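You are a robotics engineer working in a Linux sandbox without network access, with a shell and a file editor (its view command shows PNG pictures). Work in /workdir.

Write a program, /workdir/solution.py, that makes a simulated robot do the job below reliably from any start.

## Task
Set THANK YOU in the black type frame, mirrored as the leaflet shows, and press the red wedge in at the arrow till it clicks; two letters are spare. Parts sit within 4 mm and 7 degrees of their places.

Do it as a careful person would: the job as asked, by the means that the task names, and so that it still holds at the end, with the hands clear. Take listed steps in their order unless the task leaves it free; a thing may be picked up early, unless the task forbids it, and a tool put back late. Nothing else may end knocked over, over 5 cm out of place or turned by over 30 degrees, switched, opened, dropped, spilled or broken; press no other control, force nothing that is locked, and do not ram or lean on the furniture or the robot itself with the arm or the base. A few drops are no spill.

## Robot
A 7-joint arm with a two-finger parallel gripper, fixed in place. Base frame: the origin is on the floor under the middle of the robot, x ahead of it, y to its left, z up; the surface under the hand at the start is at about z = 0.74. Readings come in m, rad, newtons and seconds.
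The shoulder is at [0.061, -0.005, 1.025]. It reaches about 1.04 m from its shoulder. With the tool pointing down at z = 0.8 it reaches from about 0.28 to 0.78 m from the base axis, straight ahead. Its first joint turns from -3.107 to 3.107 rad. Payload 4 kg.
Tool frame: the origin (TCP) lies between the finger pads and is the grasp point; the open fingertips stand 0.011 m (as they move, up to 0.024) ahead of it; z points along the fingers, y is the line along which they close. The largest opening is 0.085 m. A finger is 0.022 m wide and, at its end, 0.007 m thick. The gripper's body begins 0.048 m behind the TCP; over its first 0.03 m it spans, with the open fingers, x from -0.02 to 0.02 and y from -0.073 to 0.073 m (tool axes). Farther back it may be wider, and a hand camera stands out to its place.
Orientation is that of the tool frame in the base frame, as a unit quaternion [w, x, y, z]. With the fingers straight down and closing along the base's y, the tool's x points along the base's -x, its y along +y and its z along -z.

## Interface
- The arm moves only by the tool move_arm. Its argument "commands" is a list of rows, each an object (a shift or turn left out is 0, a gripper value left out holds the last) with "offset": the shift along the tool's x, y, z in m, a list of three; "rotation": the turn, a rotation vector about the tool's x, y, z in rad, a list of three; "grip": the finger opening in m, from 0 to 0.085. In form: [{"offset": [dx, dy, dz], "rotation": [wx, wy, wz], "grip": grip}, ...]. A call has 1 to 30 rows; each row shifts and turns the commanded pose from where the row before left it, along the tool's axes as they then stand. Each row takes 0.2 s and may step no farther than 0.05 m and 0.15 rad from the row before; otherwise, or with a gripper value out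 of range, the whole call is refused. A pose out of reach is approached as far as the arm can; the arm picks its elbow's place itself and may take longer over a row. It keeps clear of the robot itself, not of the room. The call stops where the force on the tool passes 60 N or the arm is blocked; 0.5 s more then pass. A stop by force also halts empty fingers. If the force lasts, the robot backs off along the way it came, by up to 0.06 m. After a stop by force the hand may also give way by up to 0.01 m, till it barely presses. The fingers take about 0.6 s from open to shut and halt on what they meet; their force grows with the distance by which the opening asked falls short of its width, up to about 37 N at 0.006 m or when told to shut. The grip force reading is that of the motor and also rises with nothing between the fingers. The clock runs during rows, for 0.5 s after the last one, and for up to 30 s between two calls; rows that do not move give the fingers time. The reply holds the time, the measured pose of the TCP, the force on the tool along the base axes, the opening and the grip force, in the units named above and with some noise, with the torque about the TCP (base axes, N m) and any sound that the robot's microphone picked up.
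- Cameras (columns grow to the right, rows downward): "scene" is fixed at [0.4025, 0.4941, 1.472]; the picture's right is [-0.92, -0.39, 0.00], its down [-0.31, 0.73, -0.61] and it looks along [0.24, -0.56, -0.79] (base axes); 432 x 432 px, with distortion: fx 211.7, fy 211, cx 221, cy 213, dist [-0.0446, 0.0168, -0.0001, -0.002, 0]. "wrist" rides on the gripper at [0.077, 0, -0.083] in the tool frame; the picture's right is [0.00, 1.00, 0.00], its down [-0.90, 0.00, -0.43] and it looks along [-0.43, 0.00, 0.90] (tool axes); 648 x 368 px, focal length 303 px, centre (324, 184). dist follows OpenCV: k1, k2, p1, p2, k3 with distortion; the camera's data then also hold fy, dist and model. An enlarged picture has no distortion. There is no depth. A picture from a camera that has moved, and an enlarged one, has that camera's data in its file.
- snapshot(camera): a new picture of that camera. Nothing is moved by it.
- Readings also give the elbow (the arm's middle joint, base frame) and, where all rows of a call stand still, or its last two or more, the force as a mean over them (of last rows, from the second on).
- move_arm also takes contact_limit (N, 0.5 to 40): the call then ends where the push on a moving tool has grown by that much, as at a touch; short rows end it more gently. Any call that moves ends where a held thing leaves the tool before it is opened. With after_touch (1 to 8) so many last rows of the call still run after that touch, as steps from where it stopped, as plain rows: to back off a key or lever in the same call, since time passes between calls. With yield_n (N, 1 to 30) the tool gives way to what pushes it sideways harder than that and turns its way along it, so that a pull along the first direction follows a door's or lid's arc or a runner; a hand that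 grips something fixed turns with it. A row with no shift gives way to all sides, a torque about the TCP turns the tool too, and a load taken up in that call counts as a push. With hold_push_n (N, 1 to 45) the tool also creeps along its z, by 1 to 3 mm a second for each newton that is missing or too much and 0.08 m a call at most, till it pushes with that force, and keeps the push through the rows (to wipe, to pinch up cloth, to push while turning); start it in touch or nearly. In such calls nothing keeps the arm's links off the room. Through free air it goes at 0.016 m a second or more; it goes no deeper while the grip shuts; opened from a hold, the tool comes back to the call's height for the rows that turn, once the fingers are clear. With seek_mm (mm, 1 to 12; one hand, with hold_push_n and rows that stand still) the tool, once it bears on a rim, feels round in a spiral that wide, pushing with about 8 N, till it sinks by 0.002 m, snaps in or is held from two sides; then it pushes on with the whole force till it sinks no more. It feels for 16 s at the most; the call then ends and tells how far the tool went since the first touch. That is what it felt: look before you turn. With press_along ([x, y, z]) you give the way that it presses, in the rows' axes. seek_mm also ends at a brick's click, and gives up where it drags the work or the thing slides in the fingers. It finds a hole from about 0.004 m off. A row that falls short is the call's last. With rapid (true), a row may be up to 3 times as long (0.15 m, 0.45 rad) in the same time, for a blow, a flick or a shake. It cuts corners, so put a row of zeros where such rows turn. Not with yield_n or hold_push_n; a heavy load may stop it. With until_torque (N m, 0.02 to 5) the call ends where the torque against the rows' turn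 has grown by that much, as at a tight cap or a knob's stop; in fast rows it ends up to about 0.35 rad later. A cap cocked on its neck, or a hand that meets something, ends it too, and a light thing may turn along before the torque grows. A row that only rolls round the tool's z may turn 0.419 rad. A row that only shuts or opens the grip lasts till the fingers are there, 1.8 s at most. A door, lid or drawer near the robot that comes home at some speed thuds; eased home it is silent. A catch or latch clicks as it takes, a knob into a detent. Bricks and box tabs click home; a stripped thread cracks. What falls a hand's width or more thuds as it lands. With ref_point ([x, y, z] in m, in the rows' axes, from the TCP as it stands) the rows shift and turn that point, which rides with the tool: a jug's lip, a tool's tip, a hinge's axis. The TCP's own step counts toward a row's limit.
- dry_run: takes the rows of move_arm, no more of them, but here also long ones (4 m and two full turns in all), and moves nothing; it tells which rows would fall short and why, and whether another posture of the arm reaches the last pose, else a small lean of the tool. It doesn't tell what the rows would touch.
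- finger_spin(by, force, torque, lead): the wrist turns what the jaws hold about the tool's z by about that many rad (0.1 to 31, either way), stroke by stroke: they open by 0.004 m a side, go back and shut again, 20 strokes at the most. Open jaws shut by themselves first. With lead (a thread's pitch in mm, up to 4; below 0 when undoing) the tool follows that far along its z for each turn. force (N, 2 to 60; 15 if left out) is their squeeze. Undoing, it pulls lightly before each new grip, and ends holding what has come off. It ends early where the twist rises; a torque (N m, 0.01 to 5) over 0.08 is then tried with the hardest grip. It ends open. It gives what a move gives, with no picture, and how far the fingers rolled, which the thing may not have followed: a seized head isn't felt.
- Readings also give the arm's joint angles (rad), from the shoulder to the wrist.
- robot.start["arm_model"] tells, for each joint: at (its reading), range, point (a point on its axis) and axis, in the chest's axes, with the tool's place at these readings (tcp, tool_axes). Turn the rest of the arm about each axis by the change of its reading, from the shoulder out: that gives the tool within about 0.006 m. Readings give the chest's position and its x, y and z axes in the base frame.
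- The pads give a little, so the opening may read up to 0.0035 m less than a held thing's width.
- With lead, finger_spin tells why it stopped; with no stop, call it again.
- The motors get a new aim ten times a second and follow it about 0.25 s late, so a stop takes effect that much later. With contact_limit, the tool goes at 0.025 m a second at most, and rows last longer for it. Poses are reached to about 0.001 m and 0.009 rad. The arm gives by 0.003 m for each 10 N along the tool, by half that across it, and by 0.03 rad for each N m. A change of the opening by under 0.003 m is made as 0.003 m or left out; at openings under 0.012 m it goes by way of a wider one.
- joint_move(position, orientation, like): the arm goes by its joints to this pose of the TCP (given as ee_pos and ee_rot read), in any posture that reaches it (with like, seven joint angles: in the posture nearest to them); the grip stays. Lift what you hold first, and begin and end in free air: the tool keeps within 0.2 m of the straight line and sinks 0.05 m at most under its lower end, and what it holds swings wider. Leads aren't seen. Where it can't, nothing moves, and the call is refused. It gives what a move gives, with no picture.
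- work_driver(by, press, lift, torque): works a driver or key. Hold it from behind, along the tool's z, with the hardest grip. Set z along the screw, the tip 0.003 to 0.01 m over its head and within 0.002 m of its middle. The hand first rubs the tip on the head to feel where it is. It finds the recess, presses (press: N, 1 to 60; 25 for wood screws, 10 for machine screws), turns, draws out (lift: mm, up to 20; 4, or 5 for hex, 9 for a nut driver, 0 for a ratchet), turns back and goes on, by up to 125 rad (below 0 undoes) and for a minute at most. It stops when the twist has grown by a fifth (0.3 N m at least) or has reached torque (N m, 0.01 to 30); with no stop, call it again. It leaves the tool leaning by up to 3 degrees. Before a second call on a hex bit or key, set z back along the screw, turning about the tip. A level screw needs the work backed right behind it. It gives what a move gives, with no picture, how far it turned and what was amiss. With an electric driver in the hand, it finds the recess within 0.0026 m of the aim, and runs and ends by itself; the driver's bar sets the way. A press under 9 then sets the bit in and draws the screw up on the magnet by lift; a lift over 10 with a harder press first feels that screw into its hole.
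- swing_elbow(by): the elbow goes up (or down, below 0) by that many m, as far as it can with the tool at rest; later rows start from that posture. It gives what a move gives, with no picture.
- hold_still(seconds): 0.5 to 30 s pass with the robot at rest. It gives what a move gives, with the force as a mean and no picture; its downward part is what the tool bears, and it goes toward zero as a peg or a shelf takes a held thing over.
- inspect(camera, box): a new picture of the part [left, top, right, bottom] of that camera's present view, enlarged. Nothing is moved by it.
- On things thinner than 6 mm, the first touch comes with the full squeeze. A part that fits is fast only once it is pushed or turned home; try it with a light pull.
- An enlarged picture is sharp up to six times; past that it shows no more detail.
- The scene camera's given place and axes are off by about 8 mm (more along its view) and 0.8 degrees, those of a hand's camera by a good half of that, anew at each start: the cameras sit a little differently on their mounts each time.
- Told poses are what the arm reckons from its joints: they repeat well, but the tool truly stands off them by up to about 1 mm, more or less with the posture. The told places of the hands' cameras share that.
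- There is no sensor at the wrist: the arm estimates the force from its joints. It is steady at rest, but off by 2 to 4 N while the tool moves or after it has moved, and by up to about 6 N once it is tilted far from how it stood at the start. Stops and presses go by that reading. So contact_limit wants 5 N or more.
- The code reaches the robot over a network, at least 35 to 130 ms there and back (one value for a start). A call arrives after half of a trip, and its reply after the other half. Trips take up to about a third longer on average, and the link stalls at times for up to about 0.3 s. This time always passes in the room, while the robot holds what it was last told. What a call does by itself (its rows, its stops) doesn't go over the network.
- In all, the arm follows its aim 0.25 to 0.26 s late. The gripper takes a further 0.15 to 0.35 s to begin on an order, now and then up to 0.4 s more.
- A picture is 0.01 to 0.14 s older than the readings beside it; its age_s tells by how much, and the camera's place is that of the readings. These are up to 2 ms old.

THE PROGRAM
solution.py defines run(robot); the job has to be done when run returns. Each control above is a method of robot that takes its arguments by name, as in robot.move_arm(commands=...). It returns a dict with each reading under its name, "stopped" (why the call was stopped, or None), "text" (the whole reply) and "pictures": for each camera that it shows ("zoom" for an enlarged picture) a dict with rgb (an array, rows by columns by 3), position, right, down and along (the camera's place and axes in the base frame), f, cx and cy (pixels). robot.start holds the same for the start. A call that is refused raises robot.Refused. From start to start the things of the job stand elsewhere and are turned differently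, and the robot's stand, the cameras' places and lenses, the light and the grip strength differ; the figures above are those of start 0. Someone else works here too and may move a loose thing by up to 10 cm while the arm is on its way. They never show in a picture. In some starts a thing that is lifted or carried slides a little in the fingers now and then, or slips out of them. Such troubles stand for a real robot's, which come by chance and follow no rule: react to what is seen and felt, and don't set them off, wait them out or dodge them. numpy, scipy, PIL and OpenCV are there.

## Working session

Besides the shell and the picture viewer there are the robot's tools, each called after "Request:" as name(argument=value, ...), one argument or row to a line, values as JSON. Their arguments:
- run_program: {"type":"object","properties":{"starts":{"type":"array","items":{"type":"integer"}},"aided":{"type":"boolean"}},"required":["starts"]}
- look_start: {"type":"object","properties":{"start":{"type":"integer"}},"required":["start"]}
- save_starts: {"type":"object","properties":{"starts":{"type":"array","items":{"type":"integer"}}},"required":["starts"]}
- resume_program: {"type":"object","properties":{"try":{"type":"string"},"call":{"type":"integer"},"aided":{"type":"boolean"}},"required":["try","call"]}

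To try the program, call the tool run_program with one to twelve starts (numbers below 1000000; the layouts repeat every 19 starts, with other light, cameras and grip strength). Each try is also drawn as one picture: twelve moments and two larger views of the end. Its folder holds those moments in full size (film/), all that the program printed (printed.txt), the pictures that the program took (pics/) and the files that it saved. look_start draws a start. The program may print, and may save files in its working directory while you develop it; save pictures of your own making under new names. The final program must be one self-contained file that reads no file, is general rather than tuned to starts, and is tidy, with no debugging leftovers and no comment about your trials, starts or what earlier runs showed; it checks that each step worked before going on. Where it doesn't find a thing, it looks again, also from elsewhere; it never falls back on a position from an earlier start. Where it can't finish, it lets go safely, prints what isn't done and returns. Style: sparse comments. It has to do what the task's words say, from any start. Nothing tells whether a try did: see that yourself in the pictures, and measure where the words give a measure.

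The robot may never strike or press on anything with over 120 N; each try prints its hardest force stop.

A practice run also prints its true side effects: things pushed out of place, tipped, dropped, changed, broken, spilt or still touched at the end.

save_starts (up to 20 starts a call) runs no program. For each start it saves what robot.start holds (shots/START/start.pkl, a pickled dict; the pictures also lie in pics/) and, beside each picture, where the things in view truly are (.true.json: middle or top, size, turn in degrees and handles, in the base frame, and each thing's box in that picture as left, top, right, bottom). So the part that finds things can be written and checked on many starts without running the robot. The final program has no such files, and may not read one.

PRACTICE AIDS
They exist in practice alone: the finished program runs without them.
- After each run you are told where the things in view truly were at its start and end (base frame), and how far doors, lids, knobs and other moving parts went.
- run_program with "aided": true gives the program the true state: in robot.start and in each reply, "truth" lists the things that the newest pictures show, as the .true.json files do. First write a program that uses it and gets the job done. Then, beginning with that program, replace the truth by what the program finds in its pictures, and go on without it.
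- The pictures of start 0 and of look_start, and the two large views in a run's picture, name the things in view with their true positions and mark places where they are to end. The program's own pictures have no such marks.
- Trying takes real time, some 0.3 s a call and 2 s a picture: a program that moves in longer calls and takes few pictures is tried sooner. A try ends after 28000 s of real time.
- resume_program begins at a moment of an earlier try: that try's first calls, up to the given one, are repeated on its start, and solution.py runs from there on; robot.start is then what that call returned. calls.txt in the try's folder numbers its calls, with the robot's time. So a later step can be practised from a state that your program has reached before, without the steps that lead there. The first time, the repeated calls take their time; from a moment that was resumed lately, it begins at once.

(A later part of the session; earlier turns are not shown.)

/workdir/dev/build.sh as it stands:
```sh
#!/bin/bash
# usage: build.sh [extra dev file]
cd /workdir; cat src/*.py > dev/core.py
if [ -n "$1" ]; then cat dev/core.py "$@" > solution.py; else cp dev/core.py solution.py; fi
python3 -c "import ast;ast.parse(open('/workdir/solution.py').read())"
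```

```bash
cd /workdir && dev/build.sh && wc -l solution.py && awk 'length>120' solution.py | wc -l && python3 -c "import ast;ast.parse(open('solution.py').read())" && sed -n 1,420p solution.py
```

```text
1726 solution.py
0
"""Sets THANK YOU in the type frame as the leaflet shows it and locks it with the wedge.

Poses are 4x4 matrices in the base frame. Seen from the arrow's side, the frame's x points to
the right and its y away from the arrow; a part in its place has the same axes.
"""
import contextlib
import itertools
import re
from collections import namedtuple

import cv2
import numpy as np
from scipy.ndimage import gaussian_filter1d
from scipy.spatial.transform import Rotation

MM = 0.001
EX, EY, EZ = np.eye(3)

TABLE_Z = 0.74
MAT = np.array([400, 160, 5]) * MM          # half sizes
INNER = np.array([61, 52]) * MM
OUTER = np.array([76.8, 67.9]) * MM
ARROW = [(0, -53), (9, -66.3), (-9, -66.3)]
WALL, PLATE, RELIEF = 11 * MM, 5 * MM, 3 * MM
BLOCK = np.array([12, 15, 10]) * MM
BAR = np.array([60, 7, 8]) * MM
WEDGE = np.array([28, 7, 11]) * MM
LEAFLET, LEAN = 0.21, 0.5                    # half its width, and how far it leans back

ROWS = (("K", "N", "A", "H", "T"), ("heart", "U", "O", "Y", "heart"))
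SPARE = ("E", "V")
SAME_UPSIDE_DOWN = ("H", "N", "O", "bar", "wedge")


def arc(radius, y, start, stop):
    return [(radius * np.cos(a), y + radius * np.sin(a)) for a in np.radians(np.linspace(start, stop, 9))]


def mirrored(half):
    return half + [(-x, y) for x, y in half[::-1] if x]


# Outlines of the raised faces in mm: clockwise round the ink, anticlockwise round a hole.
GLYPHS = {
    "T": [mirrored([(8, 11), (8, 7), (2, 7), (2, -11)])],
    "H": [mirrored([(4, 2), (4, 11), (8, 11), (8, -11), (4, -11), (4, -2)])],
    "A": [mirrored([(2.4, 11), (9.1, -11), (5, -11), (3.6, -6.6)]), [(0, 5), (-2.3, -2.4), (2.3, -2.4)]],
    "N": [[(-8, 11), (-4, 11), (-4, -3.2), (3.9, 11), (8, 11), (8, -11), (4, -11), (4, 3.2), (-3.9, -11),
           (-8, -11)]],
    "K": [[(-8.5, 11), (-3.7, 11), (4, 1.6), (4, 11), (8, 11), (8, -11), (4, -11), (4, -4.6), (1.7, -2.2),
           (-4.4, -11), (-8.9, -11), (-1.4, 1.2)]],
    "Y": [mirrored([(0, 3), (4.6, 11), (9, 11), (2, -2), (2, -11)])],
    "O": [arc(8, 3, 180, 0) + arc(8, -3, 0, -180), arc(4, 3, 0, 180) + arc(4, -3, 180, 360)],
    "U": [[(8, 11)] + arc(8, -3, 0, -180) + [(-8, 11), (-4, 11)] + arc(4, -3, 180, 360) + [(4, 11)]],
    "heart": [mirrored([(0, 5), (1.5, 7.2), (3.5, 8.4), (5.5, 8.5), (7.5, 7.6), (9.1, 5.6), (9.5, 3.6),
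                        (8.7, 1), (7.3, -0.8), (2, -5.6), (0, -8.2)])],
    "E": [[(-7, 11), (7.4, 11), (7.4, -11), (-7, -11), (-7, -7), (3.4, -7), (3.4, -2), (-5, -2), (-5, 2),
           (3.4, 2), (3.4, 7), (-7, 7)]],
    "V": [mirrored([(0, -5.2), (5, 11), (9, 11), (2.4, -11)])],
}


class Trouble(Exception):
    """A step did not work out and may be tried again."""


class GivingUp(Exception):
    """The job cannot be finished."""


# ---------------------------------------------------------------- geometry

def pose(R=np.eye(3), p=(0, 0, 0)):
    T = np.eye(4)
    T[:3, :3], T[:3, 3] = R, p
    return T


def turn(v):
    return Rotation.from_rotvec(v).as_matrix()


def rotvec(R):
    return Rotation.from_matrix(R[:3, :3]).as_rotvec()


def inv(T):
    return pose(T[:3, :3].T, -T[:3, :3].T @ T[:3, 3])


def carry(T, points):
    return np.asarray(points) @ T[:3, :3].T + T[:3, 3]


def shifted(T, by):
    return pose(T[:3, :3], T[:3, 3] + by)


def unit(v):
    return v / np.maximum(np.linalg.norm(v, axis=-1, keepdims=True), 1e-12)


def wrap(angle):
    return (angle + np.pi) % (2 * np.pi) - np.pi


def heading(v):
    return np.arctan2(v[1], v[0])


def apart(A, B):
    """Distance and angle between two poses."""
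    return np.linalg.norm(A[:3, 3] - B[:3, 3]), np.linalg.norm(rotvec(A[:3, :3].T @ B[:3, :3]))


Box = namedtuple("Box", "T half")
CORNERS = np.array(list(itertools.product((-1, 1), repeat=3)))


def box(T, x, y, z):
    lo, hi = np.sort([x, y, z]).T
    return Box(T @ pose(p=(lo + hi) / 2), (hi - lo) / 2)


def corners(b):
    return carry(b.T, CORNERS * b.half)


def clearance(first, second):
    """Least separation between two sets of boxes; below zero where they overlap."""
    if not first or not second:
        return np.inf
    A, a = (np.array(v)[:, None] for v in zip(*first))
    B, b = (np.array(v)[None] for v in zip(*second))
    U, V = np.broadcast_arrays(A[..., :3, :3].swapaxes(-1, -2), B[..., :3, :3].swapaxes(-1, -2))
    crossed = np.cross(U[:, :, :, None], V[:, :, None]).reshape(*U.shape[:2], 9, 3)
    axes = unit(np.concatenate([U, V, crossed], 2))

    def spread(W, half):
        return (abs(axes @ W.swapaxes(-1, -2)) * half[:, :, None]).sum(-1)

    between = abs((axes * (B - A)[:, :, None, :3, 3]).sum(-1))
    gaps = np.where(abs(axes).sum(-1) > 0.5, between - spread(U, a) - spread(V, b), -np.inf)
    return gaps.max(-1).min()


def hidden(eye, points, boxes):
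    """Which points lie behind one of the boxes, seen from eye."""
    out = np.zeros(len(points), bool)
    for T, half in boxes:
        start = (eye - T[:3, 3]) @ T[:3, :3]
        ray = (points - eye) @ T[:3, :3] + 1e-12
        t0, t1 = (-half - start) / ray, (half - start) / ray
        enter, leave = np.minimum(t0, t1).max(1), np.maximum(t0, t1).min(1)
        out |= (enter < leave) & (enter < 0.992) & (leave > 0)
    return out


def half_size(kind):
    return {"bar": BAR, "wedge": WEDGE}.get(kind, BLOCK)


def envelope(kind):
    """Middle and half sizes of a part together with its raised letter."""
    middle = RELIEF / 2 * EZ * (kind not in ("bar", "wedge"))
    return middle, half_size(kind) + middle


def solid(kind, T):
    x, y, z = half_size(kind)
    boxes = [box(T, (-x, x), (-y, y), (-z, z))]
    if kind not in ("bar", "wedge"):
        boxes.append(box(T, (-9 * MM, 9 * MM), (-11 * MM, 11 * MM), (z, z + RELIEF)))
    return boxes


def frame_solid(T):
    (a, b), (A, B) = INNER, OUTER
    return ([box(T, (-A, A), (-B, B), (-PLATE, 0))]
            + [box(T, (s * a, s * A), (-B, B), (0, WALL)) for s in (-1, 1)]
            + [box(T, (-A, A), (s * b, s * B), (0, WALL)) for s in (-1, 1)])


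def leaflet_solid(foot, half_width):
    return box(foot @ pose(turn((0.05 - LEAN) * EX)), (-half_width, half_width), (-2 * MM, 0.2), (0, 0.32))


def tip_length(gap):
    """How far the fingertips stand ahead of the TCP."""
    return np.sqrt(0.0571 ** 2 - (gap / 2 - 0.005) ** 2) - 0.0326


def finger_solid(T, gap):
    tip, g = tip_length(gap), gap / 2
    steps = ((0.011, 0.0075, 0, 0.0055), (0.011, 0.0135, 0.0055, 0.039), (0.018, 0.034, 0.039, 0.085))
    return [box(T, (-w, w), (s * g, s * (g + thick)), (tip - far, tip - near))
            for w, thick, near, far in steps for s in (-1, 1)]


def hand_solid(T, gap):
    """Fingers, linkage, wrist, camera, its bracket and the box opposite it."""
    return finger_solid(T, gap) + [box(T, *np.array(b) * MM) for b in (
        ((-20, 20), (-73, 73), (-100, -48)), ((-42, 42), (-46, 46), (-310, -80)),
        ((62, 102), (-16, 16), (-118, -74)), ((30, 85), (-46, 46), (-160, -125)),
        ((-60, -30), (-20, 20), (-135, -95)))]


# ---------------------------------------------------------------- arm

DOWN = np.diag([1.0, -1.0, -1.0])


def hand(yaw, tilt=0.0, roll=0.0):
    """Tool axes with the camera towards yaw; a positive tilt raises the camera's side."""
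    return Rotation.from_euler("ZYX", [yaw, -tilt, roll]).as_matrix() @ DOWN


def hand_angles(T):
    """Yaw, tilt and roll, with the yaw counted so that the last joint never has to wrap."""
    yaw, pitch, roll = Rotation.from_matrix(T[:3, :3] @ DOWN).as_euler("ZYX")
    bearing = heading(T[:3, 3])
    return np.array([bearing + wrap(yaw - bearing), -pitch, roll])


class Arm:
    def __init__(self, robot):
        self.robot = robot
        model = robot.start["arm_model"]
        joints = np.array(model["point"] + [model["tcp"]])[[1, 3, 5, 7]]
        self.shoulder = joints[0] + robot.start["chest position"]
        self.lengths = np.linalg.norm(np.diff(joints, axis=0), axis=1)
        self.clicked = False
        self.note(robot.start)
        self.aim = self.at

    def note(self, reply):
        w, x, y, z = reply["ee_rot"]
        self.at = pose(Rotation.from_quat([x, y, z, w]).as_matrix(), reply["ee_pos"])
        self.gap = reply["finger_gap"]
        self.reply = reply
        self.clicked |= re.search(r"heard:.*(snap|click)", reply["text"]) is not None

    def posture(self, T):
        """Stretch, the three wrist angles and the elbow's place, with the elbow up."""
        upper, fore, tool = self.lengths
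        reach = T[:3, 3] - tool * T[:3, 2] - self.shoulder
        d = np.linalg.norm(reach)
        side = unit(np.cross(EZ, reach))
        lift = np.arccos(np.clip((upper ** 2 + d ** 2 - fore ** 2) / (2 * upper * d), -1, 1))
        elbow = turn(-lift * side) @ reach * upper / d
        forearm = unit(reach - elbow)
        hinge = unit(np.cross(forearm, T[:3, 2]))
        twist = np.arctan2(hinge @ np.cross(forearm, side), hinge @ side)
        spin = np.arctan2(hinge @ T[:3, 0], -hinge @ T[:3, 1])
        return d / (upper + fore), twist, np.arccos(forearm @ T[:3, 2]), spin, self.shoulder + elbow

    def strain(self, T):
        """Near 0 for an easy pose, 1 at the edge of what the arm does well."""
        stretch, twist, bend, spin, elbow = self.posture(T)
        forward = (elbow - self.shoulder)[:2] @ unit(T[:2, 3])
        return max(0, (stretch - 0.9) / 0.088, (0.5 - stretch) / 0.12, (abs(twist) - 1.2) / 0.6,
                   (bend - 1.6) / 0.35, (0.5 - bend) / 0.25, (abs(spin) - 2.2) / 0.7, (0.16 - forward) / 0.11,
                   (abs(hand_angles(T)[0] - heading(T[:3, 3])) - 2.3) / 0.6)

    def path(self, start, goal, step=0.04):
        a, b = hand_angles(start), hand_angles(goal)
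        if start is self.aim:
            spin = self.reply["joint angles"][6]
            if abs(spin) > 2 and (a[0] - heading(start[:3, 3])) * spin < -4:
                a[0] += 2 * np.pi * np.sign(spin)
        shift = goal[:3, 3] - start[:3, 3]
        n = int(max(np.linalg.norm(shift) / step, abs(b - a).sum() / 0.14)) + 1
        return [pose(hand(*(a + (b - a) * t)), start[:3, 3] + shift * t) for t in np.arange(1, n + 1) / n]

    def move(self, *goals, step=0.04, grip=None, pause=0, **options):
        """Goes straight through the goals and tells whether nothing stopped the arm."""
        poses = [self.aim]
        for goal in goals:
            poses += self.path(poses[-1], goal, step)
        poses += poses[-1:] * pause
        rows = [{"offset": S[:3, 3].tolist(), "rotation": rotvec(S).tolist()}
                for S in (inv(A) @ B for A, B in zip(poses, poses[1:]))]
        if grip is not None:
            rows[0]["grip"] = float(np.clip(grip, 0, 0.085))
        for i in range(0, len(rows), 30):
            self.note(self.robot.move_arm(commands=rows[i:i + 30], **options))
            if self.reply["stopped"]:
                self.aim = self.at
                return False
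        self.aim = poses[-1]
        return True

    def go(self, *goals, **options):
        if not self.move(*goals, **options):
            raise Trouble(self.reply["stopped"].split(";")[0])

    def grip(self, gap):
        self.move(grip=gap, pause=5)

    def settle(self, goal, step=0.02):
        """In free air: goes to the goal and takes out what the arm falls short by."""
        self.go(goal, step=step)
        for _ in range(2):
            off, angle = apart(self.at, goal)
            if off < 0.7 * MM and angle < 0.008:
                break
            self.aim = self.at
            self.go(goal)
        if apart(self.at, goal)[0] > 3 * MM:
            raise Trouble("the arm falls short")

    def flipped(self):
        """Whether the shoulder has gone over backwards, which soon leads to the first joint's limit."""
        return abs(self.reply["joint angles"][0] - heading(self.at[:3, 3])) > 2.2 or self.reply["joint angles"][1] < 0

    def unwind(self):
        """Goes high up, from where the joints can safely return to their usual posture."""
        bearing = heading(self.at[:3, 3])
        high, *lower = (pose(hand(bearing), self.shoulder + turn(bearing * EZ) @ (ahead, 0, up))
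                        for ahead, up in ((0.34, 0.08), (0.45, 0), (0.5, -0.05)))
        self.go(shifted(self.aim, 0.1 * EZ), high)
        for T in lower:
            x, y, z, w = Rotation.from_matrix(T[:3, :3]).as_quat()
            stretch, twist, bend, spin, _ = self.posture(T)
            like = [bearing, 0.4, 0, 2 * np.arccos(stretch), -twist, bend, spin]
            with contextlib.suppress(self.robot.Refused):
                self.note(self.robot.joint_move(position=T[:3, 3].tolist(), orientation=[w, x, y, z], like=like))
                self.aim = self.at
                if not self.flipped():
                    return

    def raise_elbow(self):
        low = self.posture(self.at)[4][2] - self.reply["elbow"][2]
        if low > 0.015:
            self.note(self.robot.swing_elbow(by=float(min(low, 0.35))))


# ---------------------------------------------------------------- pictures and edge fitting

LENS = pose(np.array([[0, -0.903, -0.43], [1, 0, 0], [0, -0.43, 0.903]]) / [1, 1.0002, 1.0002],
            (0.077, 0, -0.083))
OPPONENT = np.array([[1, -1, 0], [0, -0.7, 0.7], [0.17, 0.17, 0.16]]).T


class View:
    def __init__(self, picture, tool, lens, gap, balance):
        self.f, self.centre = picture["f"], np.array([picture["cx"], picture["cy"]])
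        self.rgb = picture["rgb"].astype(np.float32)
        if "dist" in picture:
            K = np.array([[self.f, 0, self.centre[0]], [0, self.f, self.centre[1]], [0, 0, 1]])
            self.rgb = cv2.undistort(self.rgb, K, np.array(picture["dist"], float))
        self.size = np.array(self.rgb.shape[1::-1])
        self.tool, self.camera, self.balance = tool, tool @ lens, balance
        self.fingers = hand_solid(tool, gap)[:7]

    @property
    def eye(self):
        return self.camera[:3, 3]

    def project(self, points):
        local = carry(inv(self.camera), points)
        return local[..., :2] / np.maximum(local[..., 2:], 1e-6) * self.f + self.centre

    def sees(self, points, blockers=()):
        pixels = self.project(points)
        seen = ((pixels > 2) & (pixels < self.size - 3)).all(-1)
        seen[seen] = ~hidden(self.eye, points[seen], self.fingers + list(blockers))
        return seen

    def colours(self, points):
        pixels = self.project(points).astype(np.float32)
        if not pixels.size:
            return np.zeros(points.shape)
        return cv2.remap(self.rgb, pixels.reshape(len(pixels), -1, 2), None, cv2.INTER_LINEAR,
                         borderMode=cv2.BORDER_REPLICATE).reshape(points.shape)

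    def tones(self, points):
        """Redness (0 for bare wood), blueness and brightness at these points."""
        r, g, b = np.moveaxis(np.log(self.colours(points) * self.balance + 4), -1, 0)
        return r - g + 0.55 * (b - g), b - g, (r + g + b) / 3

    def covers(self, grid, blockers=()):
        coarse = grid[::3, ::3]
        seen = self.sees(coarse.reshape(-1, 3), blockers).reshape(coarse.shape[:2])
        return seen.repeat(3, 0).repeat(3, 1)[:grid.shape[0], :grid.shape[1]]

    def lift(self, point, z):
        """The point at height z on the line of sight through point."""
        return self.eye + (point - self.eye) * (z - self.eye[2]) / (point[2] - self.eye[2])


def plane(T, half, scale=MM):
    """A grid of points on the plane z = 0 of T, columns along its x and rows along its y."""
    x, y = np.meshgrid(*(np.arange(-round(h / scale), round(h / scale) + 1) * scale for h in half))
    return carry(T, np.stack([x, y, 0 * x], -1))


# Points on a model's edges; each shows where both of its normals face the camera.
Edges = namedtuple("Edges", "point tangent first second weight")


def edges(lines, spacing=2 * MM):
    rows = []
    for a, b, first, second, weight in lines:
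        n = max(1, round(np.linalg.norm(b - a) / spacing))
        rows += [(a + (b - a) * t, unit(b - a), first, second, weight) for t in (np.arange(n) + 0.5) / n]
    return Edges(*map(np.array, zip(*rows)))


def sides(outline):
    """Sides of a clockwise outline in mm, with their outward normals."""
    points = np.c_[outline, np.zeros(len(outline))] * MM
    return [(a, b, unit(np.cross(EZ, b - a))) for a, b in zip(points, np.roll(points, -1, 0))]


def prism_lines(kind):
    x, y, z = half_size(kind) / MM
    profile = [(y, z), (y, -3), (5, -z)] if kind == "wedge" else [(y, z), (y, -z)]
    faces = [[np.roll(v, 1) for v in side] for side in sides(mirrored(profile))]
    end = x * MM * EX
```

```bash
cd /workdir && sed -n 420,860p solution.py
```

```text
    end = x * MM * EX
    creases = [(a + s * end, b + s * end, n, s * EX) for a, b, n in faces for s in (-1, 1)]
    creases += [(a - end, a + end, n, before[2]) for (a, _, n), before in zip(faces, np.roll(faces, 1, 0))]
    lines = [(a, b, s * n, -s * m, 1.0) for a, b, n, m in creases for s in (-1, 1)]
    return lines + [(a, b, n, m, 0.5) for a, b, n, m in creases if n @ m < 0.5]


def relief_lines(outline, base, height):
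    """A raised outline ends at its foot where its side shows, else at its top."""
    return [(a + z * EZ, b + z * EZ, EZ, s * n, 1.0)
            for a, b, n in sides(outline) for s, z in ((1, base), (-1, base + height))]


def frame_lines(whole):
    x, y = INNER / MM
    lines = relief_lines([(x, y), (-x, y), (-x, -y), (x, -y)], 0, WALL)
    if whole:
        x, y = OUTER / MM
        lines += [(a + unit(b - a) * 0.015 + WALL * EZ, b - unit(b - a) * 0.015 + WALL * EZ, EZ, -n - EZ / 4, 1.0)
                  for a, b, n in sides([(x, y), (x, -y), (-x, -y), (-x, y)])]
        lines += relief_lines(ARROW, WALL, 0)
    return lines


MODELS = {kind: edges(prism_lines(kind)) for kind in ("block", "bar", "wedge")}
MODELS.update({kind: edges(prism_lines(kind) + [line for outline in outlines
                                                for line in relief_lines(outline, BLOCK[2], RELIEF)])
               for kind, outlines in GLYPHS.items()})
MODELS.update(floor=edges(frame_lines(False), 4 * MM), frame=edges(frame_lines(True), 4 * MM))

Match = namedtuple("Match", "point normal miss strength weight")


def match_edges(view, kind, T, reach, blockers=()):
    """For each visible model point, the best colour step within reach across its edge."""
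    model, R = MODELS[kind], T[:3, :3]
    points = carry(T, model.point)
    back = unit(view.eye - points) @ R
    facing = np.minimum((model.first * back).sum(1), (model.second * back).sum(1))
    use = (facing > np.where(model.weight < 1, 0.15, 0)) & view.sees(points, blockers)
    points, tangent = points[use], model.tangent[use] @ R.T
    normal = unit(np.cross(tangent, points - view.eye))
    across = np.linspace(-1, 1, 41) * reach
    probes = (points[:, None, None] + across[:, None, None] * normal[:, None, None]
              + np.array([[-0.6], [0], [0.6]]) * MM * tangent[:, None, None])
    profile = view.colours(probes).mean(2)
    profile = profile @ OPPONENT / (profile.mean((1, 2))[:, None, None] + 25)
    pixel = np.linalg.norm(T[:3, 3] - view.eye) / view.f
    blur = max(1.5, 0.8 * pixel / (reach / 20))
    slope = np.linalg.norm(gaussian_filter1d(profile, blur, 1, order=1, mode="nearest"), axis=2) * blur * 2.5
    peak = (slope[:, 1:-1] >= slope[:, :-2]) & (slope[:, 1:-1] > slope[:, 2:])
    i = (peak * slope[:, 1:-1] * np.exp(-(across[1:-1] / reach) ** 2)).argmax(1) + 1
    a, b, c = (slope[np.arange(len(i)), i + k] for k in (-1, 0, 1))
    miss = across[i] + reach / 20 * np.clip(0.5 * (a - c) / (a - 2 * b + c - 1e-9), -0.5, 0.5)
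    return Match(points, normal, miss, np.clip(b * peak.any(1) / 0.1, 0, 1), model.weight[use])


def robust_step(J, miss, weight, scale, stiffness, pull):
    """Least squares step with outliers played down, held back by a prior."""
    step = np.zeros(J.shape[1])
    for _ in range(4):
        w = weight / (1 + ((miss - J @ step) / scale) ** 2) / scale ** 2
        step = np.linalg.solve(J.T * w @ J + stiffness, J.T * w @ miss + stiffness @ pull)
    return step


def jacobian(match, pivot):
    return np.c_[match.normal, np.cross(match.point - pivot, match.normal)]


def nudged(T, step):
    return pose(turn(step[3:]) @ T[:3, :3], T[:3, 3] + step[:3])


FREE = (0.01, 0.01, 0.01, 0.2, 0.2, 0.3)
LEVEL = (0.01, 0.01, 0.002, 1e-4, 1e-4, 0.3)
FLAT = (0.01, 0.01, 1e-5, 1e-4, 1e-4, 0.3)
UNROLLED = (0.01, 0.01, 0.01, 1e-4, 0.2, 0.3)
PINCHED = (0.01, 3e-4, 0.01, 5e-4, 0.3, 5e-4)


def fit(views, kind, T, blockers=(), reaches=(4, 3, 2, 1.2, 1), give=FREE, axes=np.eye(3)):
    """Refines a pose on the edges; also gives the share of the visible edges that were found."""
    start, axes = T, np.kron(np.eye(2), axes)
    stiffness = axes / np.square(give) @ axes.T
    for reach in np.array(reaches) * MM:
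        found = Match(*map(np.concatenate, zip(*(match_edges(v, kind, T, reach, blockers) for v in views))))
        if len(found.miss) < 12:
            return start, 0.0
        J, weight = jacobian(found, T[:3, 3]), found.weight * found.strength ** 2
        pull = np.r_[start[:3, 3] - T[:3, 3], rotvec(start[:3, :3] @ T[:3, :3].T)]
        step = robust_step(J, found.miss, weight, reach / 4, stiffness, pull)
        T = nudged(T, step)
    close = np.exp(-((found.miss - J @ step) / (0.4 * MM)) ** 2)
    return T, np.average(close * found.strength, weights=found.weight)


def calibrate(views, frame):
    """The camera's true place on the hand and the frame's pose, from views of its floor at a known height."""
    lens = LENS
    stiffness = np.diag(np.array([0.05, 0.05, 1e-6, 1e-5, 1e-5, 0.5] + [0.02] * 6) ** -2.0)
    for reach in np.array([14, 10, 7, 5, 3, 2, 1.5, 1.5]) * MM:
        rows = []
        for view in views:
            view.camera = view.tool @ lens
            found = match_edges(view, "floor", frame, reach)
            into_tool = np.kron(np.eye(2), view.tool[:3, :3])
            rows.append((np.c_[jacobian(found, frame[:3, 3]), -jacobian(found, view.eye) @ into_tool],
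                         found.miss, found.strength))
        J, miss, weight = map(np.concatenate, zip(*rows))
        step = robust_step(J, miss, weight, reach / 4, stiffness, np.zeros(12))
        frame, lens = nudged(frame, step[:6]), nudged(lens, step[6:])
    return lens, frame, np.median(abs(miss - J @ step))


# ---------------------------------------------------------------- recognition

REDNESS = {"block": (-0.35, 0.15), "bar": (0.04, 0.5), "wedge": (0.45, 9)}
GOOD = 0.42
SQUARE_TURNS = Rotation.create_group("O").as_matrix().round()


def white_balance(rgb):
    """Gains that give the mat its usual green."""
    pixels = rgb.reshape(-1, 3) + 4.0
    green = pixels[(pixels[:, 1] > 1.35 * pixels[:, 0]) & (pixels[:, 1] > 40)]
    if len(green) < 2000:
        return np.ones(3)
    return np.exp([-0.58, 0, -0.16]) / np.median(green / green[:, 1:2], axis=0)


def stencil(outlines, angle, half, scale):
    """Outlines in mm, turned and drawn on the grid that plane() gives."""
    w, h = (2 * round(v / scale) + 1 for v in half)
    image = np.zeros((4 * h, 4 * w), np.uint8)
    spin = turn(angle * EZ)[:2, :2]
    shapes = [(np.array(o) @ spin.T * MM / scale * 4 + [2 * w - 0.5, 2 * h - 0.5]) for o in outlines]
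    cv2.fillPoly(image, [s.round().astype(np.int32) for s in shapes], 255)
    return cv2.resize(image, (w, h), interpolation=cv2.INTER_AREA).astype(np.float32) / 255


def rectangle(half):
    return [(x * half[0] / MM, y * half[1] / MM) for x, y in ((1, 1), (1, -1), (-1, -1), (-1, 1))]


TURNED_GLYPHS = [(kind, a, stencil(outlines, a, (0.016, 0.016), MM)) for kind, outlines in GLYPHS.items()
                 for a in np.radians(np.arange(0, 180 if kind in SAME_UPSIDE_DOWN else 360, 10))]
FACES = {kind: stencil(outlines, 0, (0.011, 0.014), MM / 2) for kind, outlines in GLYPHS.items()}


def ink(view, points):
    return np.clip((view.tones(points)[0] - 0.08) / 0.25, 0, 1).astype(np.float32)


def skin(kind, T, view, blockers):
    """The visible points of a grid over the part's faces."""
    half, points = half_size(kind), []
    for axis, sign in itertools.product(range(3), (-1, 1)):
        if sign * unit(view.eye - T[:3, 3]) @ T[:3, axis] > 0.25:
            spans = [[sign] if k == axis else np.linspace(-0.75, 0.75, 5) for k in range(3)]
            points += itertools.product(*spans)
    points = carry(T, np.array(points) * half)
    return points[view.sees(points, blockers)]


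def faces(view, T):
    return unit(view.eye - T[:3, 3]) @ T[:3, 2] > 0.3


def likeness(views, kind, T, blockers):
    """How well the colours bear out a part in this pose, from 0 to 1."""
    marks = []
    for view in views:
        if kind in GLYPHS:
            grid = plane(T @ pose(p=(0, 0, BLOCK[2] + RELIEF * 0.6)), (0.011, 0.014), MM / 2)
            seen = view.covers(grid, blockers)
            if seen.mean() > 0.6 and faces(view, T):
                a, b = ink(view, grid)[seen], FACES[kind][seen]
                marks.append(max(0, np.mean((a - a.mean()) * (b - b.mean())) / (a.std() * b.std() + 0.01)))
        else:
            red = view.tones(skin(kind, T, view, blockers))[0]
            if len(red) > 10:
                marks.append(np.mean((red > REDNESS[kind][0]) & (red < REDNESS[kind][1])))
    return np.mean(marks) if marks else 0.0


class Part:
    def __init__(self, kind, T, score=0.0):
        self.kind, self.T, self.score = kind, T, score
        self.slot = None

    @property
    def centre(self):
        return self.T[:3, 3]

    @property
    def solid(self):
        return solid(self.kind, self.T)

    @property
    def top(self):
        return max(corners(b)[:, 2].max() for b in self.solid)


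def judge(views, kind, T, blockers, **options):
    T, found = fit(views, kind, T, blockers, **options)
    return Part(kind, T, found * likeness(views, kind, T, blockers))


def apparent(views, part):
    """A letter whose face is turned away looks like a plain block."""
    return "block" if part.kind in GLYPHS and not any(faces(view, part.T) for view in views) else part.kind


def still_there(view, part, blockers, **options):
    return judge([view], apparent([view], part), part.T, blockers, **options).score > 0.3


def best(parts):
    return max(parts, key=lambda part: part.score)


def rise(kind, R):
    """Height of a part's centre over what it rests on."""
    return -min(corners(b)[:, 2].min() for b in solid(kind, pose(R)))


def top_side(R):
    """The axis of a part that points up the most, in its own frame."""
    k = abs(R[2, :3]).argmax()
    return np.eye(3)[k] * np.sign(R[2, k])


def levelled(R, top):
    """R, turned the least so that its axis top points straight up."""
    return Rotation.align_vectors([EZ], [R[:3, :3] @ top])[0].as_matrix() @ R[:3, :3]


def read_glyph(view, point, ground, blockers):
    grid = plane(pose(p=view.lift(point, ground + 2 * BLOCK[2] + RELIEF)), (0.024, 0.024))
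    patch, guesses = ink(view, grid), {}
    for kind, angle, template in TURNED_GLYPHS:
        _, mark, _, (x, y) = cv2.minMaxLoc(cv2.matchTemplate(patch, template, cv2.TM_CCOEFF_NORMED))
        if mark > guesses.get(kind, (-1,))[0]:
            guesses[kind] = mark, kind, pose(turn(angle * EZ), grid[y + 16, x + 16] - (BLOCK[2] + RELIEF) * EZ)
    ranked = sorted(guesses.values(), key=lambda g: -g[0])[:3]
    return best(judge([view], kind, T, blockers, reaches=(2.5, 2, 1.5, 1.2, 1)) for _, kind, T in ranked)


def read_shape(views, kind, point, yaws, ground, blockers):
    """Tries a plain solid lying on each of its faces."""
    lying = {"bar": ((0, 0, 0), (1, 0, 0)), "wedge": ((0, 0, 0), (1, 0, 0), (-1, 0, 0), (2, 0, 0), (0, 1, 0)),
             "block": ((2, 0, 0), (1, 0, 0), (0, 1, 0))}[kind]
    tried = []
    for quarter, yaw in itertools.product(lying, yaws):
        R = turn(yaw * EZ) @ turn(np.array(quarter) * np.pi / 2)
        T = pose(R, views[0].lift(point, ground + rise(kind, R)))
        tried.append(judge(views, kind, T, blockers, reaches=(7, 5, 3, 2), give=FLAT))
    tried.sort(key=lambda part: -part.score)
    return best(judge(views, kind, part.T, blockers, reaches=(6, 4, 3, 2, 1.2, 1)) for part in tried[:4])


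def polish(views, part, blockers):
    """Fits again from tipped and from disturbed poses, for a part that leans on something."""
    def refit(T):
        return judge(views, part.kind, T, blockers, reaches=(6, 4, 3, 2, 1.2, 1))

    part = judge(views, part.kind, part.T, blockers)
    if part.score < 0.7:
        part = best([part] + [refit(part.T @ pose(turn(s * axis))) for axis in np.eye(3) for s in (-0.5, 0.5)])
    for step in np.random.default_rng(0).normal(size=(20, 6)) * ([3 * MM] * 3 + [0.25] * 3):
        if part.score < 0.7:
            part = best([part, refit(nudged(part.T, step))])
    return part


def readings(views, point, ground, kinds, blockers):
    """What an unknown thing at this point might be: a letter, or a plain solid of one of these kinds."""
    letter = polish(views, read_glyph(views[0], point, ground, blockers), blockers)
    shapes = [read_shape(views, kind, point, np.arange(8) * np.pi / 8, ground, blockers) for kind in kinds]
    return [letter] + [polish(views, part, blockers) for part in shapes + [Part("block", letter.T)]]


def right_way_up(views, part, blockers):
    """Chooses among the turns of a bar, wedge or blank block that look nearly alike."""
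    turns = [R for R in SQUARE_TURNS if R[0, 0] == 1]
    if part.kind == "block":
        turns = {tuple(abs(R).ravel()): R for R in SQUARE_TURNS}.values()
    same, *others = (judge(views, part.kind, part.T @ pose(R), blockers, reaches=(3, 2, 1.5, 1, 0.8))
                     for R in (np.eye(3), *turns))
    return best(others) if best(others).score > same.score + 0.02 else same


def blobs(mask, grid, opening, least):
    """Pixels, middle, direction and length of each patch of a mask."""
    kernel = cv2.getStructuringElement(cv2.MORPH_ELLIPSE, (opening, opening))
    count, labels, stats, _ = cv2.connectedComponentsWithStats(
        cv2.morphologyEx(mask.astype(np.uint8), cv2.MORPH_OPEN, kernel))
    for i in range(1, count):
        if stats[i, cv2.CC_STAT_AREA] >= least:
            pixels = labels == i
            points = grid[pixels]
            axes = np.linalg.eigh(np.cov(points.T))[1]
            lo, hi = np.percentile(points @ axes, [1, 99], axis=0)
            yield pixels, axes @ (lo + hi) / 2, heading(axes[:, 2]), (hi - lo)[2]


def local_mean(values, mask, sigma=25):
    blurred = cv2.GaussianBlur(np.dstack([values * mask, mask]).astype(np.float32), (0, 0), sigma)
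    return blurred[..., 0] / (blurred[..., 1] + 1e-6)


def paper_share(views, points):
    """For each point, the share of the views of it in which it looks like white paper."""
    seen, paper = np.array([view.sees(points) for view in views]), []
    for view in views:
        red, blue, bright = view.tones(points)
        paper.append((abs(red) < 0.15) & (blue > -0.13) & (bright > 4))
    return (seen & paper).sum(0) / np.maximum(seen.sum(0), 1)


def spot_frame(view, grid):
    """A first guess at the frame's pose: a grey ring with a red arrow, on a coloured ground."""
    red, blue, _ = view.tones(grid)
    grey = (np.where((abs(red) < 0.22) & (blue > -0.07), 1, -1) * view.covers(grid)).astype(np.float32)
    guesses = []
    for angle in np.radians(np.arange(0, 180, 4)):
        ring, rim = (stencil([rectangle(a), rectangle(b)], angle, (0.124, 0.124), 2 * MM)
                     for a, b in ((OUTER, INNER), (OUTER + 0.014, OUTER + 0.002)))
        response = cv2.filter2D(grey, -1, (ring / ring.sum() - rim / rim.sum()) / 2, borderType=cv2.BORDER_CONSTANT)
        _, mark, _, (x, y) = cv2.minMaxLoc(response)
        guesses += [(mark, pose(turn(angle * EZ), grid[y, x] - WALL * EZ))]
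    mark, T = max(guesses, key=lambda g: g[0])
    arrow = plane(pose(p=(0, -0.061, WALL)), (0.008, 0.006))
    redness, T = max(((np.mean(view.tones(carry(S, arrow))[0] > 0.4), S) for S in (T, T @ pose(turn(np.pi * EZ)))),
                     key=lambda g: g[0])
    return T if mark > 0.55 and redness > 0.1 else None


# ---------------------------------------------------------------- the bench: what lies where

def round_about(T, steps):
    return [shifted(T, (x, y, 0)) for x, y in itertools.product(np.arange(-steps, steps + 1) * 6 * MM, repeat=2)]


class Bench:
    def __init__(self, robot):
        self.robot, self.arm = robot, Arm(robot)
        self.lens, self.balance, self.biases = LENS, np.ones(3), []
        self.frame = None
        self.mat = pose(turn(-np.pi / 2 * EZ), (0.6, 0, TABLE_Z + 2 * MAT[2]))
        self.leaflet = []
        self.parts, self.suspects, self.dismissed = [], [], []
        self.load = None        # the held part's kind and its pose in the tool frame

    @property
    def level(self):
        return self.mat[2, 3]

    def loose(self, kind):
        return [part for part in self.parts if part.kind == kind and part.slot is None]

    def set_parts(self):
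        return [part for part in self.parts if part.slot]

    def things(self, but=None):
        boxes = [b for part in self.parts if part is not but for b in part.solid]
        return boxes + self.leaflet + ([] if self.frame is None else frame_solid(self.frame))

    def furniture(self):
        x, y, z = MAT
        return [box(self.mat, (-x, x), (-y, y), (-2 * z, 0)), box(self.mat, (-1, 1), (-1, 1), (-0.2, -2 * z))]

    def over_frame(self, point):
        return (abs(carry(inv(self.frame), point)[:2]) < OUTER).all()

    def ground(self, point):
        if self.frame is not None and (abs(carry(inv(self.frame), point)[:2]) < INNER).all():
            return self.frame[2, 3]
        return self.level - (0 if (abs(carry(inv(self.mat), point)[:2]) < MAT[:2]).all() else 2 * MAT[2])

    def moving_solid(self, T):
        boxes = hand_solid(T, self.arm.gap)
        return boxes + (solid(self.load[0], T @ self.load[1]) if self.load else [])

    def above(self, T, boxes, direction=EZ, over=None):
        """T, moved until the boxes that ride with it clear what lies on the mat, and that part however tall."""
        low = min(corners(b)[:, 2].min() for b in boxes)
        height = max(self.level + 0.04, over.top + 0.012 if over else 0)
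        return shifted(T, direction / direction[2] * max(0, height - low))

    def clear(self, T):
        return self.above(T, self.moving_solid(T))

    def route(self, goal):
        """Poses that lead to the goal clear of everything and with little strain."""
        arm = self.arm
        start = arm.aim
        obstacles = self.things() + [box(self.mat, (-1, 1), (-1, 1), (-0.2, 0.029))]
        bearing = (heading(start[:3, 3]) + heading(goal[:3, 3])) / 2
        routes = [[goal]]
        for z in max(start[2, 3], goal[2, 3]) + np.array([0.02, 0.08]):
            routes.append([shifted(T, (z - T[2, 3]) * EZ) for T in (start, goal)] + [goal])
        for radius, upright in itertools.product((0.6, 0.52), (False, True)):
            hub = radius * np.array([np.cos(bearing), np.sin(bearing), 0]) + (self.level + 0.17) * EZ
            yaws = [hand_angles(T)[0] - heading(T[:3, 3]) + bearing for T in (start, goal)]
            axes = [hand(yaw, *(hand_angles(T)[1:] * (not upright))) for yaw, T in zip(yaws, (start, goal))]
            routes.append([pose(R, hub) for R in axes] + [goal])

        def fault(route):
            poses = [T for a, b in zip([start] + route, route) for T in arm.path(a, b)]
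            room = min(clearance(self.moving_solid(T), obstacles) for T in poses)
            return max(0, 5 * MM - room) / MM + max(0, max(map(arm.strain, poses)) - 1.1)

        faults = []
        for route in routes:
            faults.append(fault(route))
            if faults[-1] == 0:
                break
        if min(faults) > 5:
            raise Trouble("no free way")
        return routes[int(np.argmin(faults))]

    def travel(self, goal, grip=None):
        arm = self.arm
        for _ in range(2):
            arm.go(*self.route(goal), grip=grip, pause=1)
            arm.raise_elbow()
            off, angle = apart(arm.at, goal)
            if off < 0.006 and angle < 0.04 and not arm.flipped():
                return
            arm.unwind()
        raise Trouble("the arm falls short")

    # ------------------------------------------------------------ looking

    def snap(self, target=None, zoom=1):
        if zoom == 1:
            picture = self.robot.snapshot(camera="wrist")["pictures"]["wrist"]
        else:
            known = self.robot.start["pictures"]["wrist"]
```

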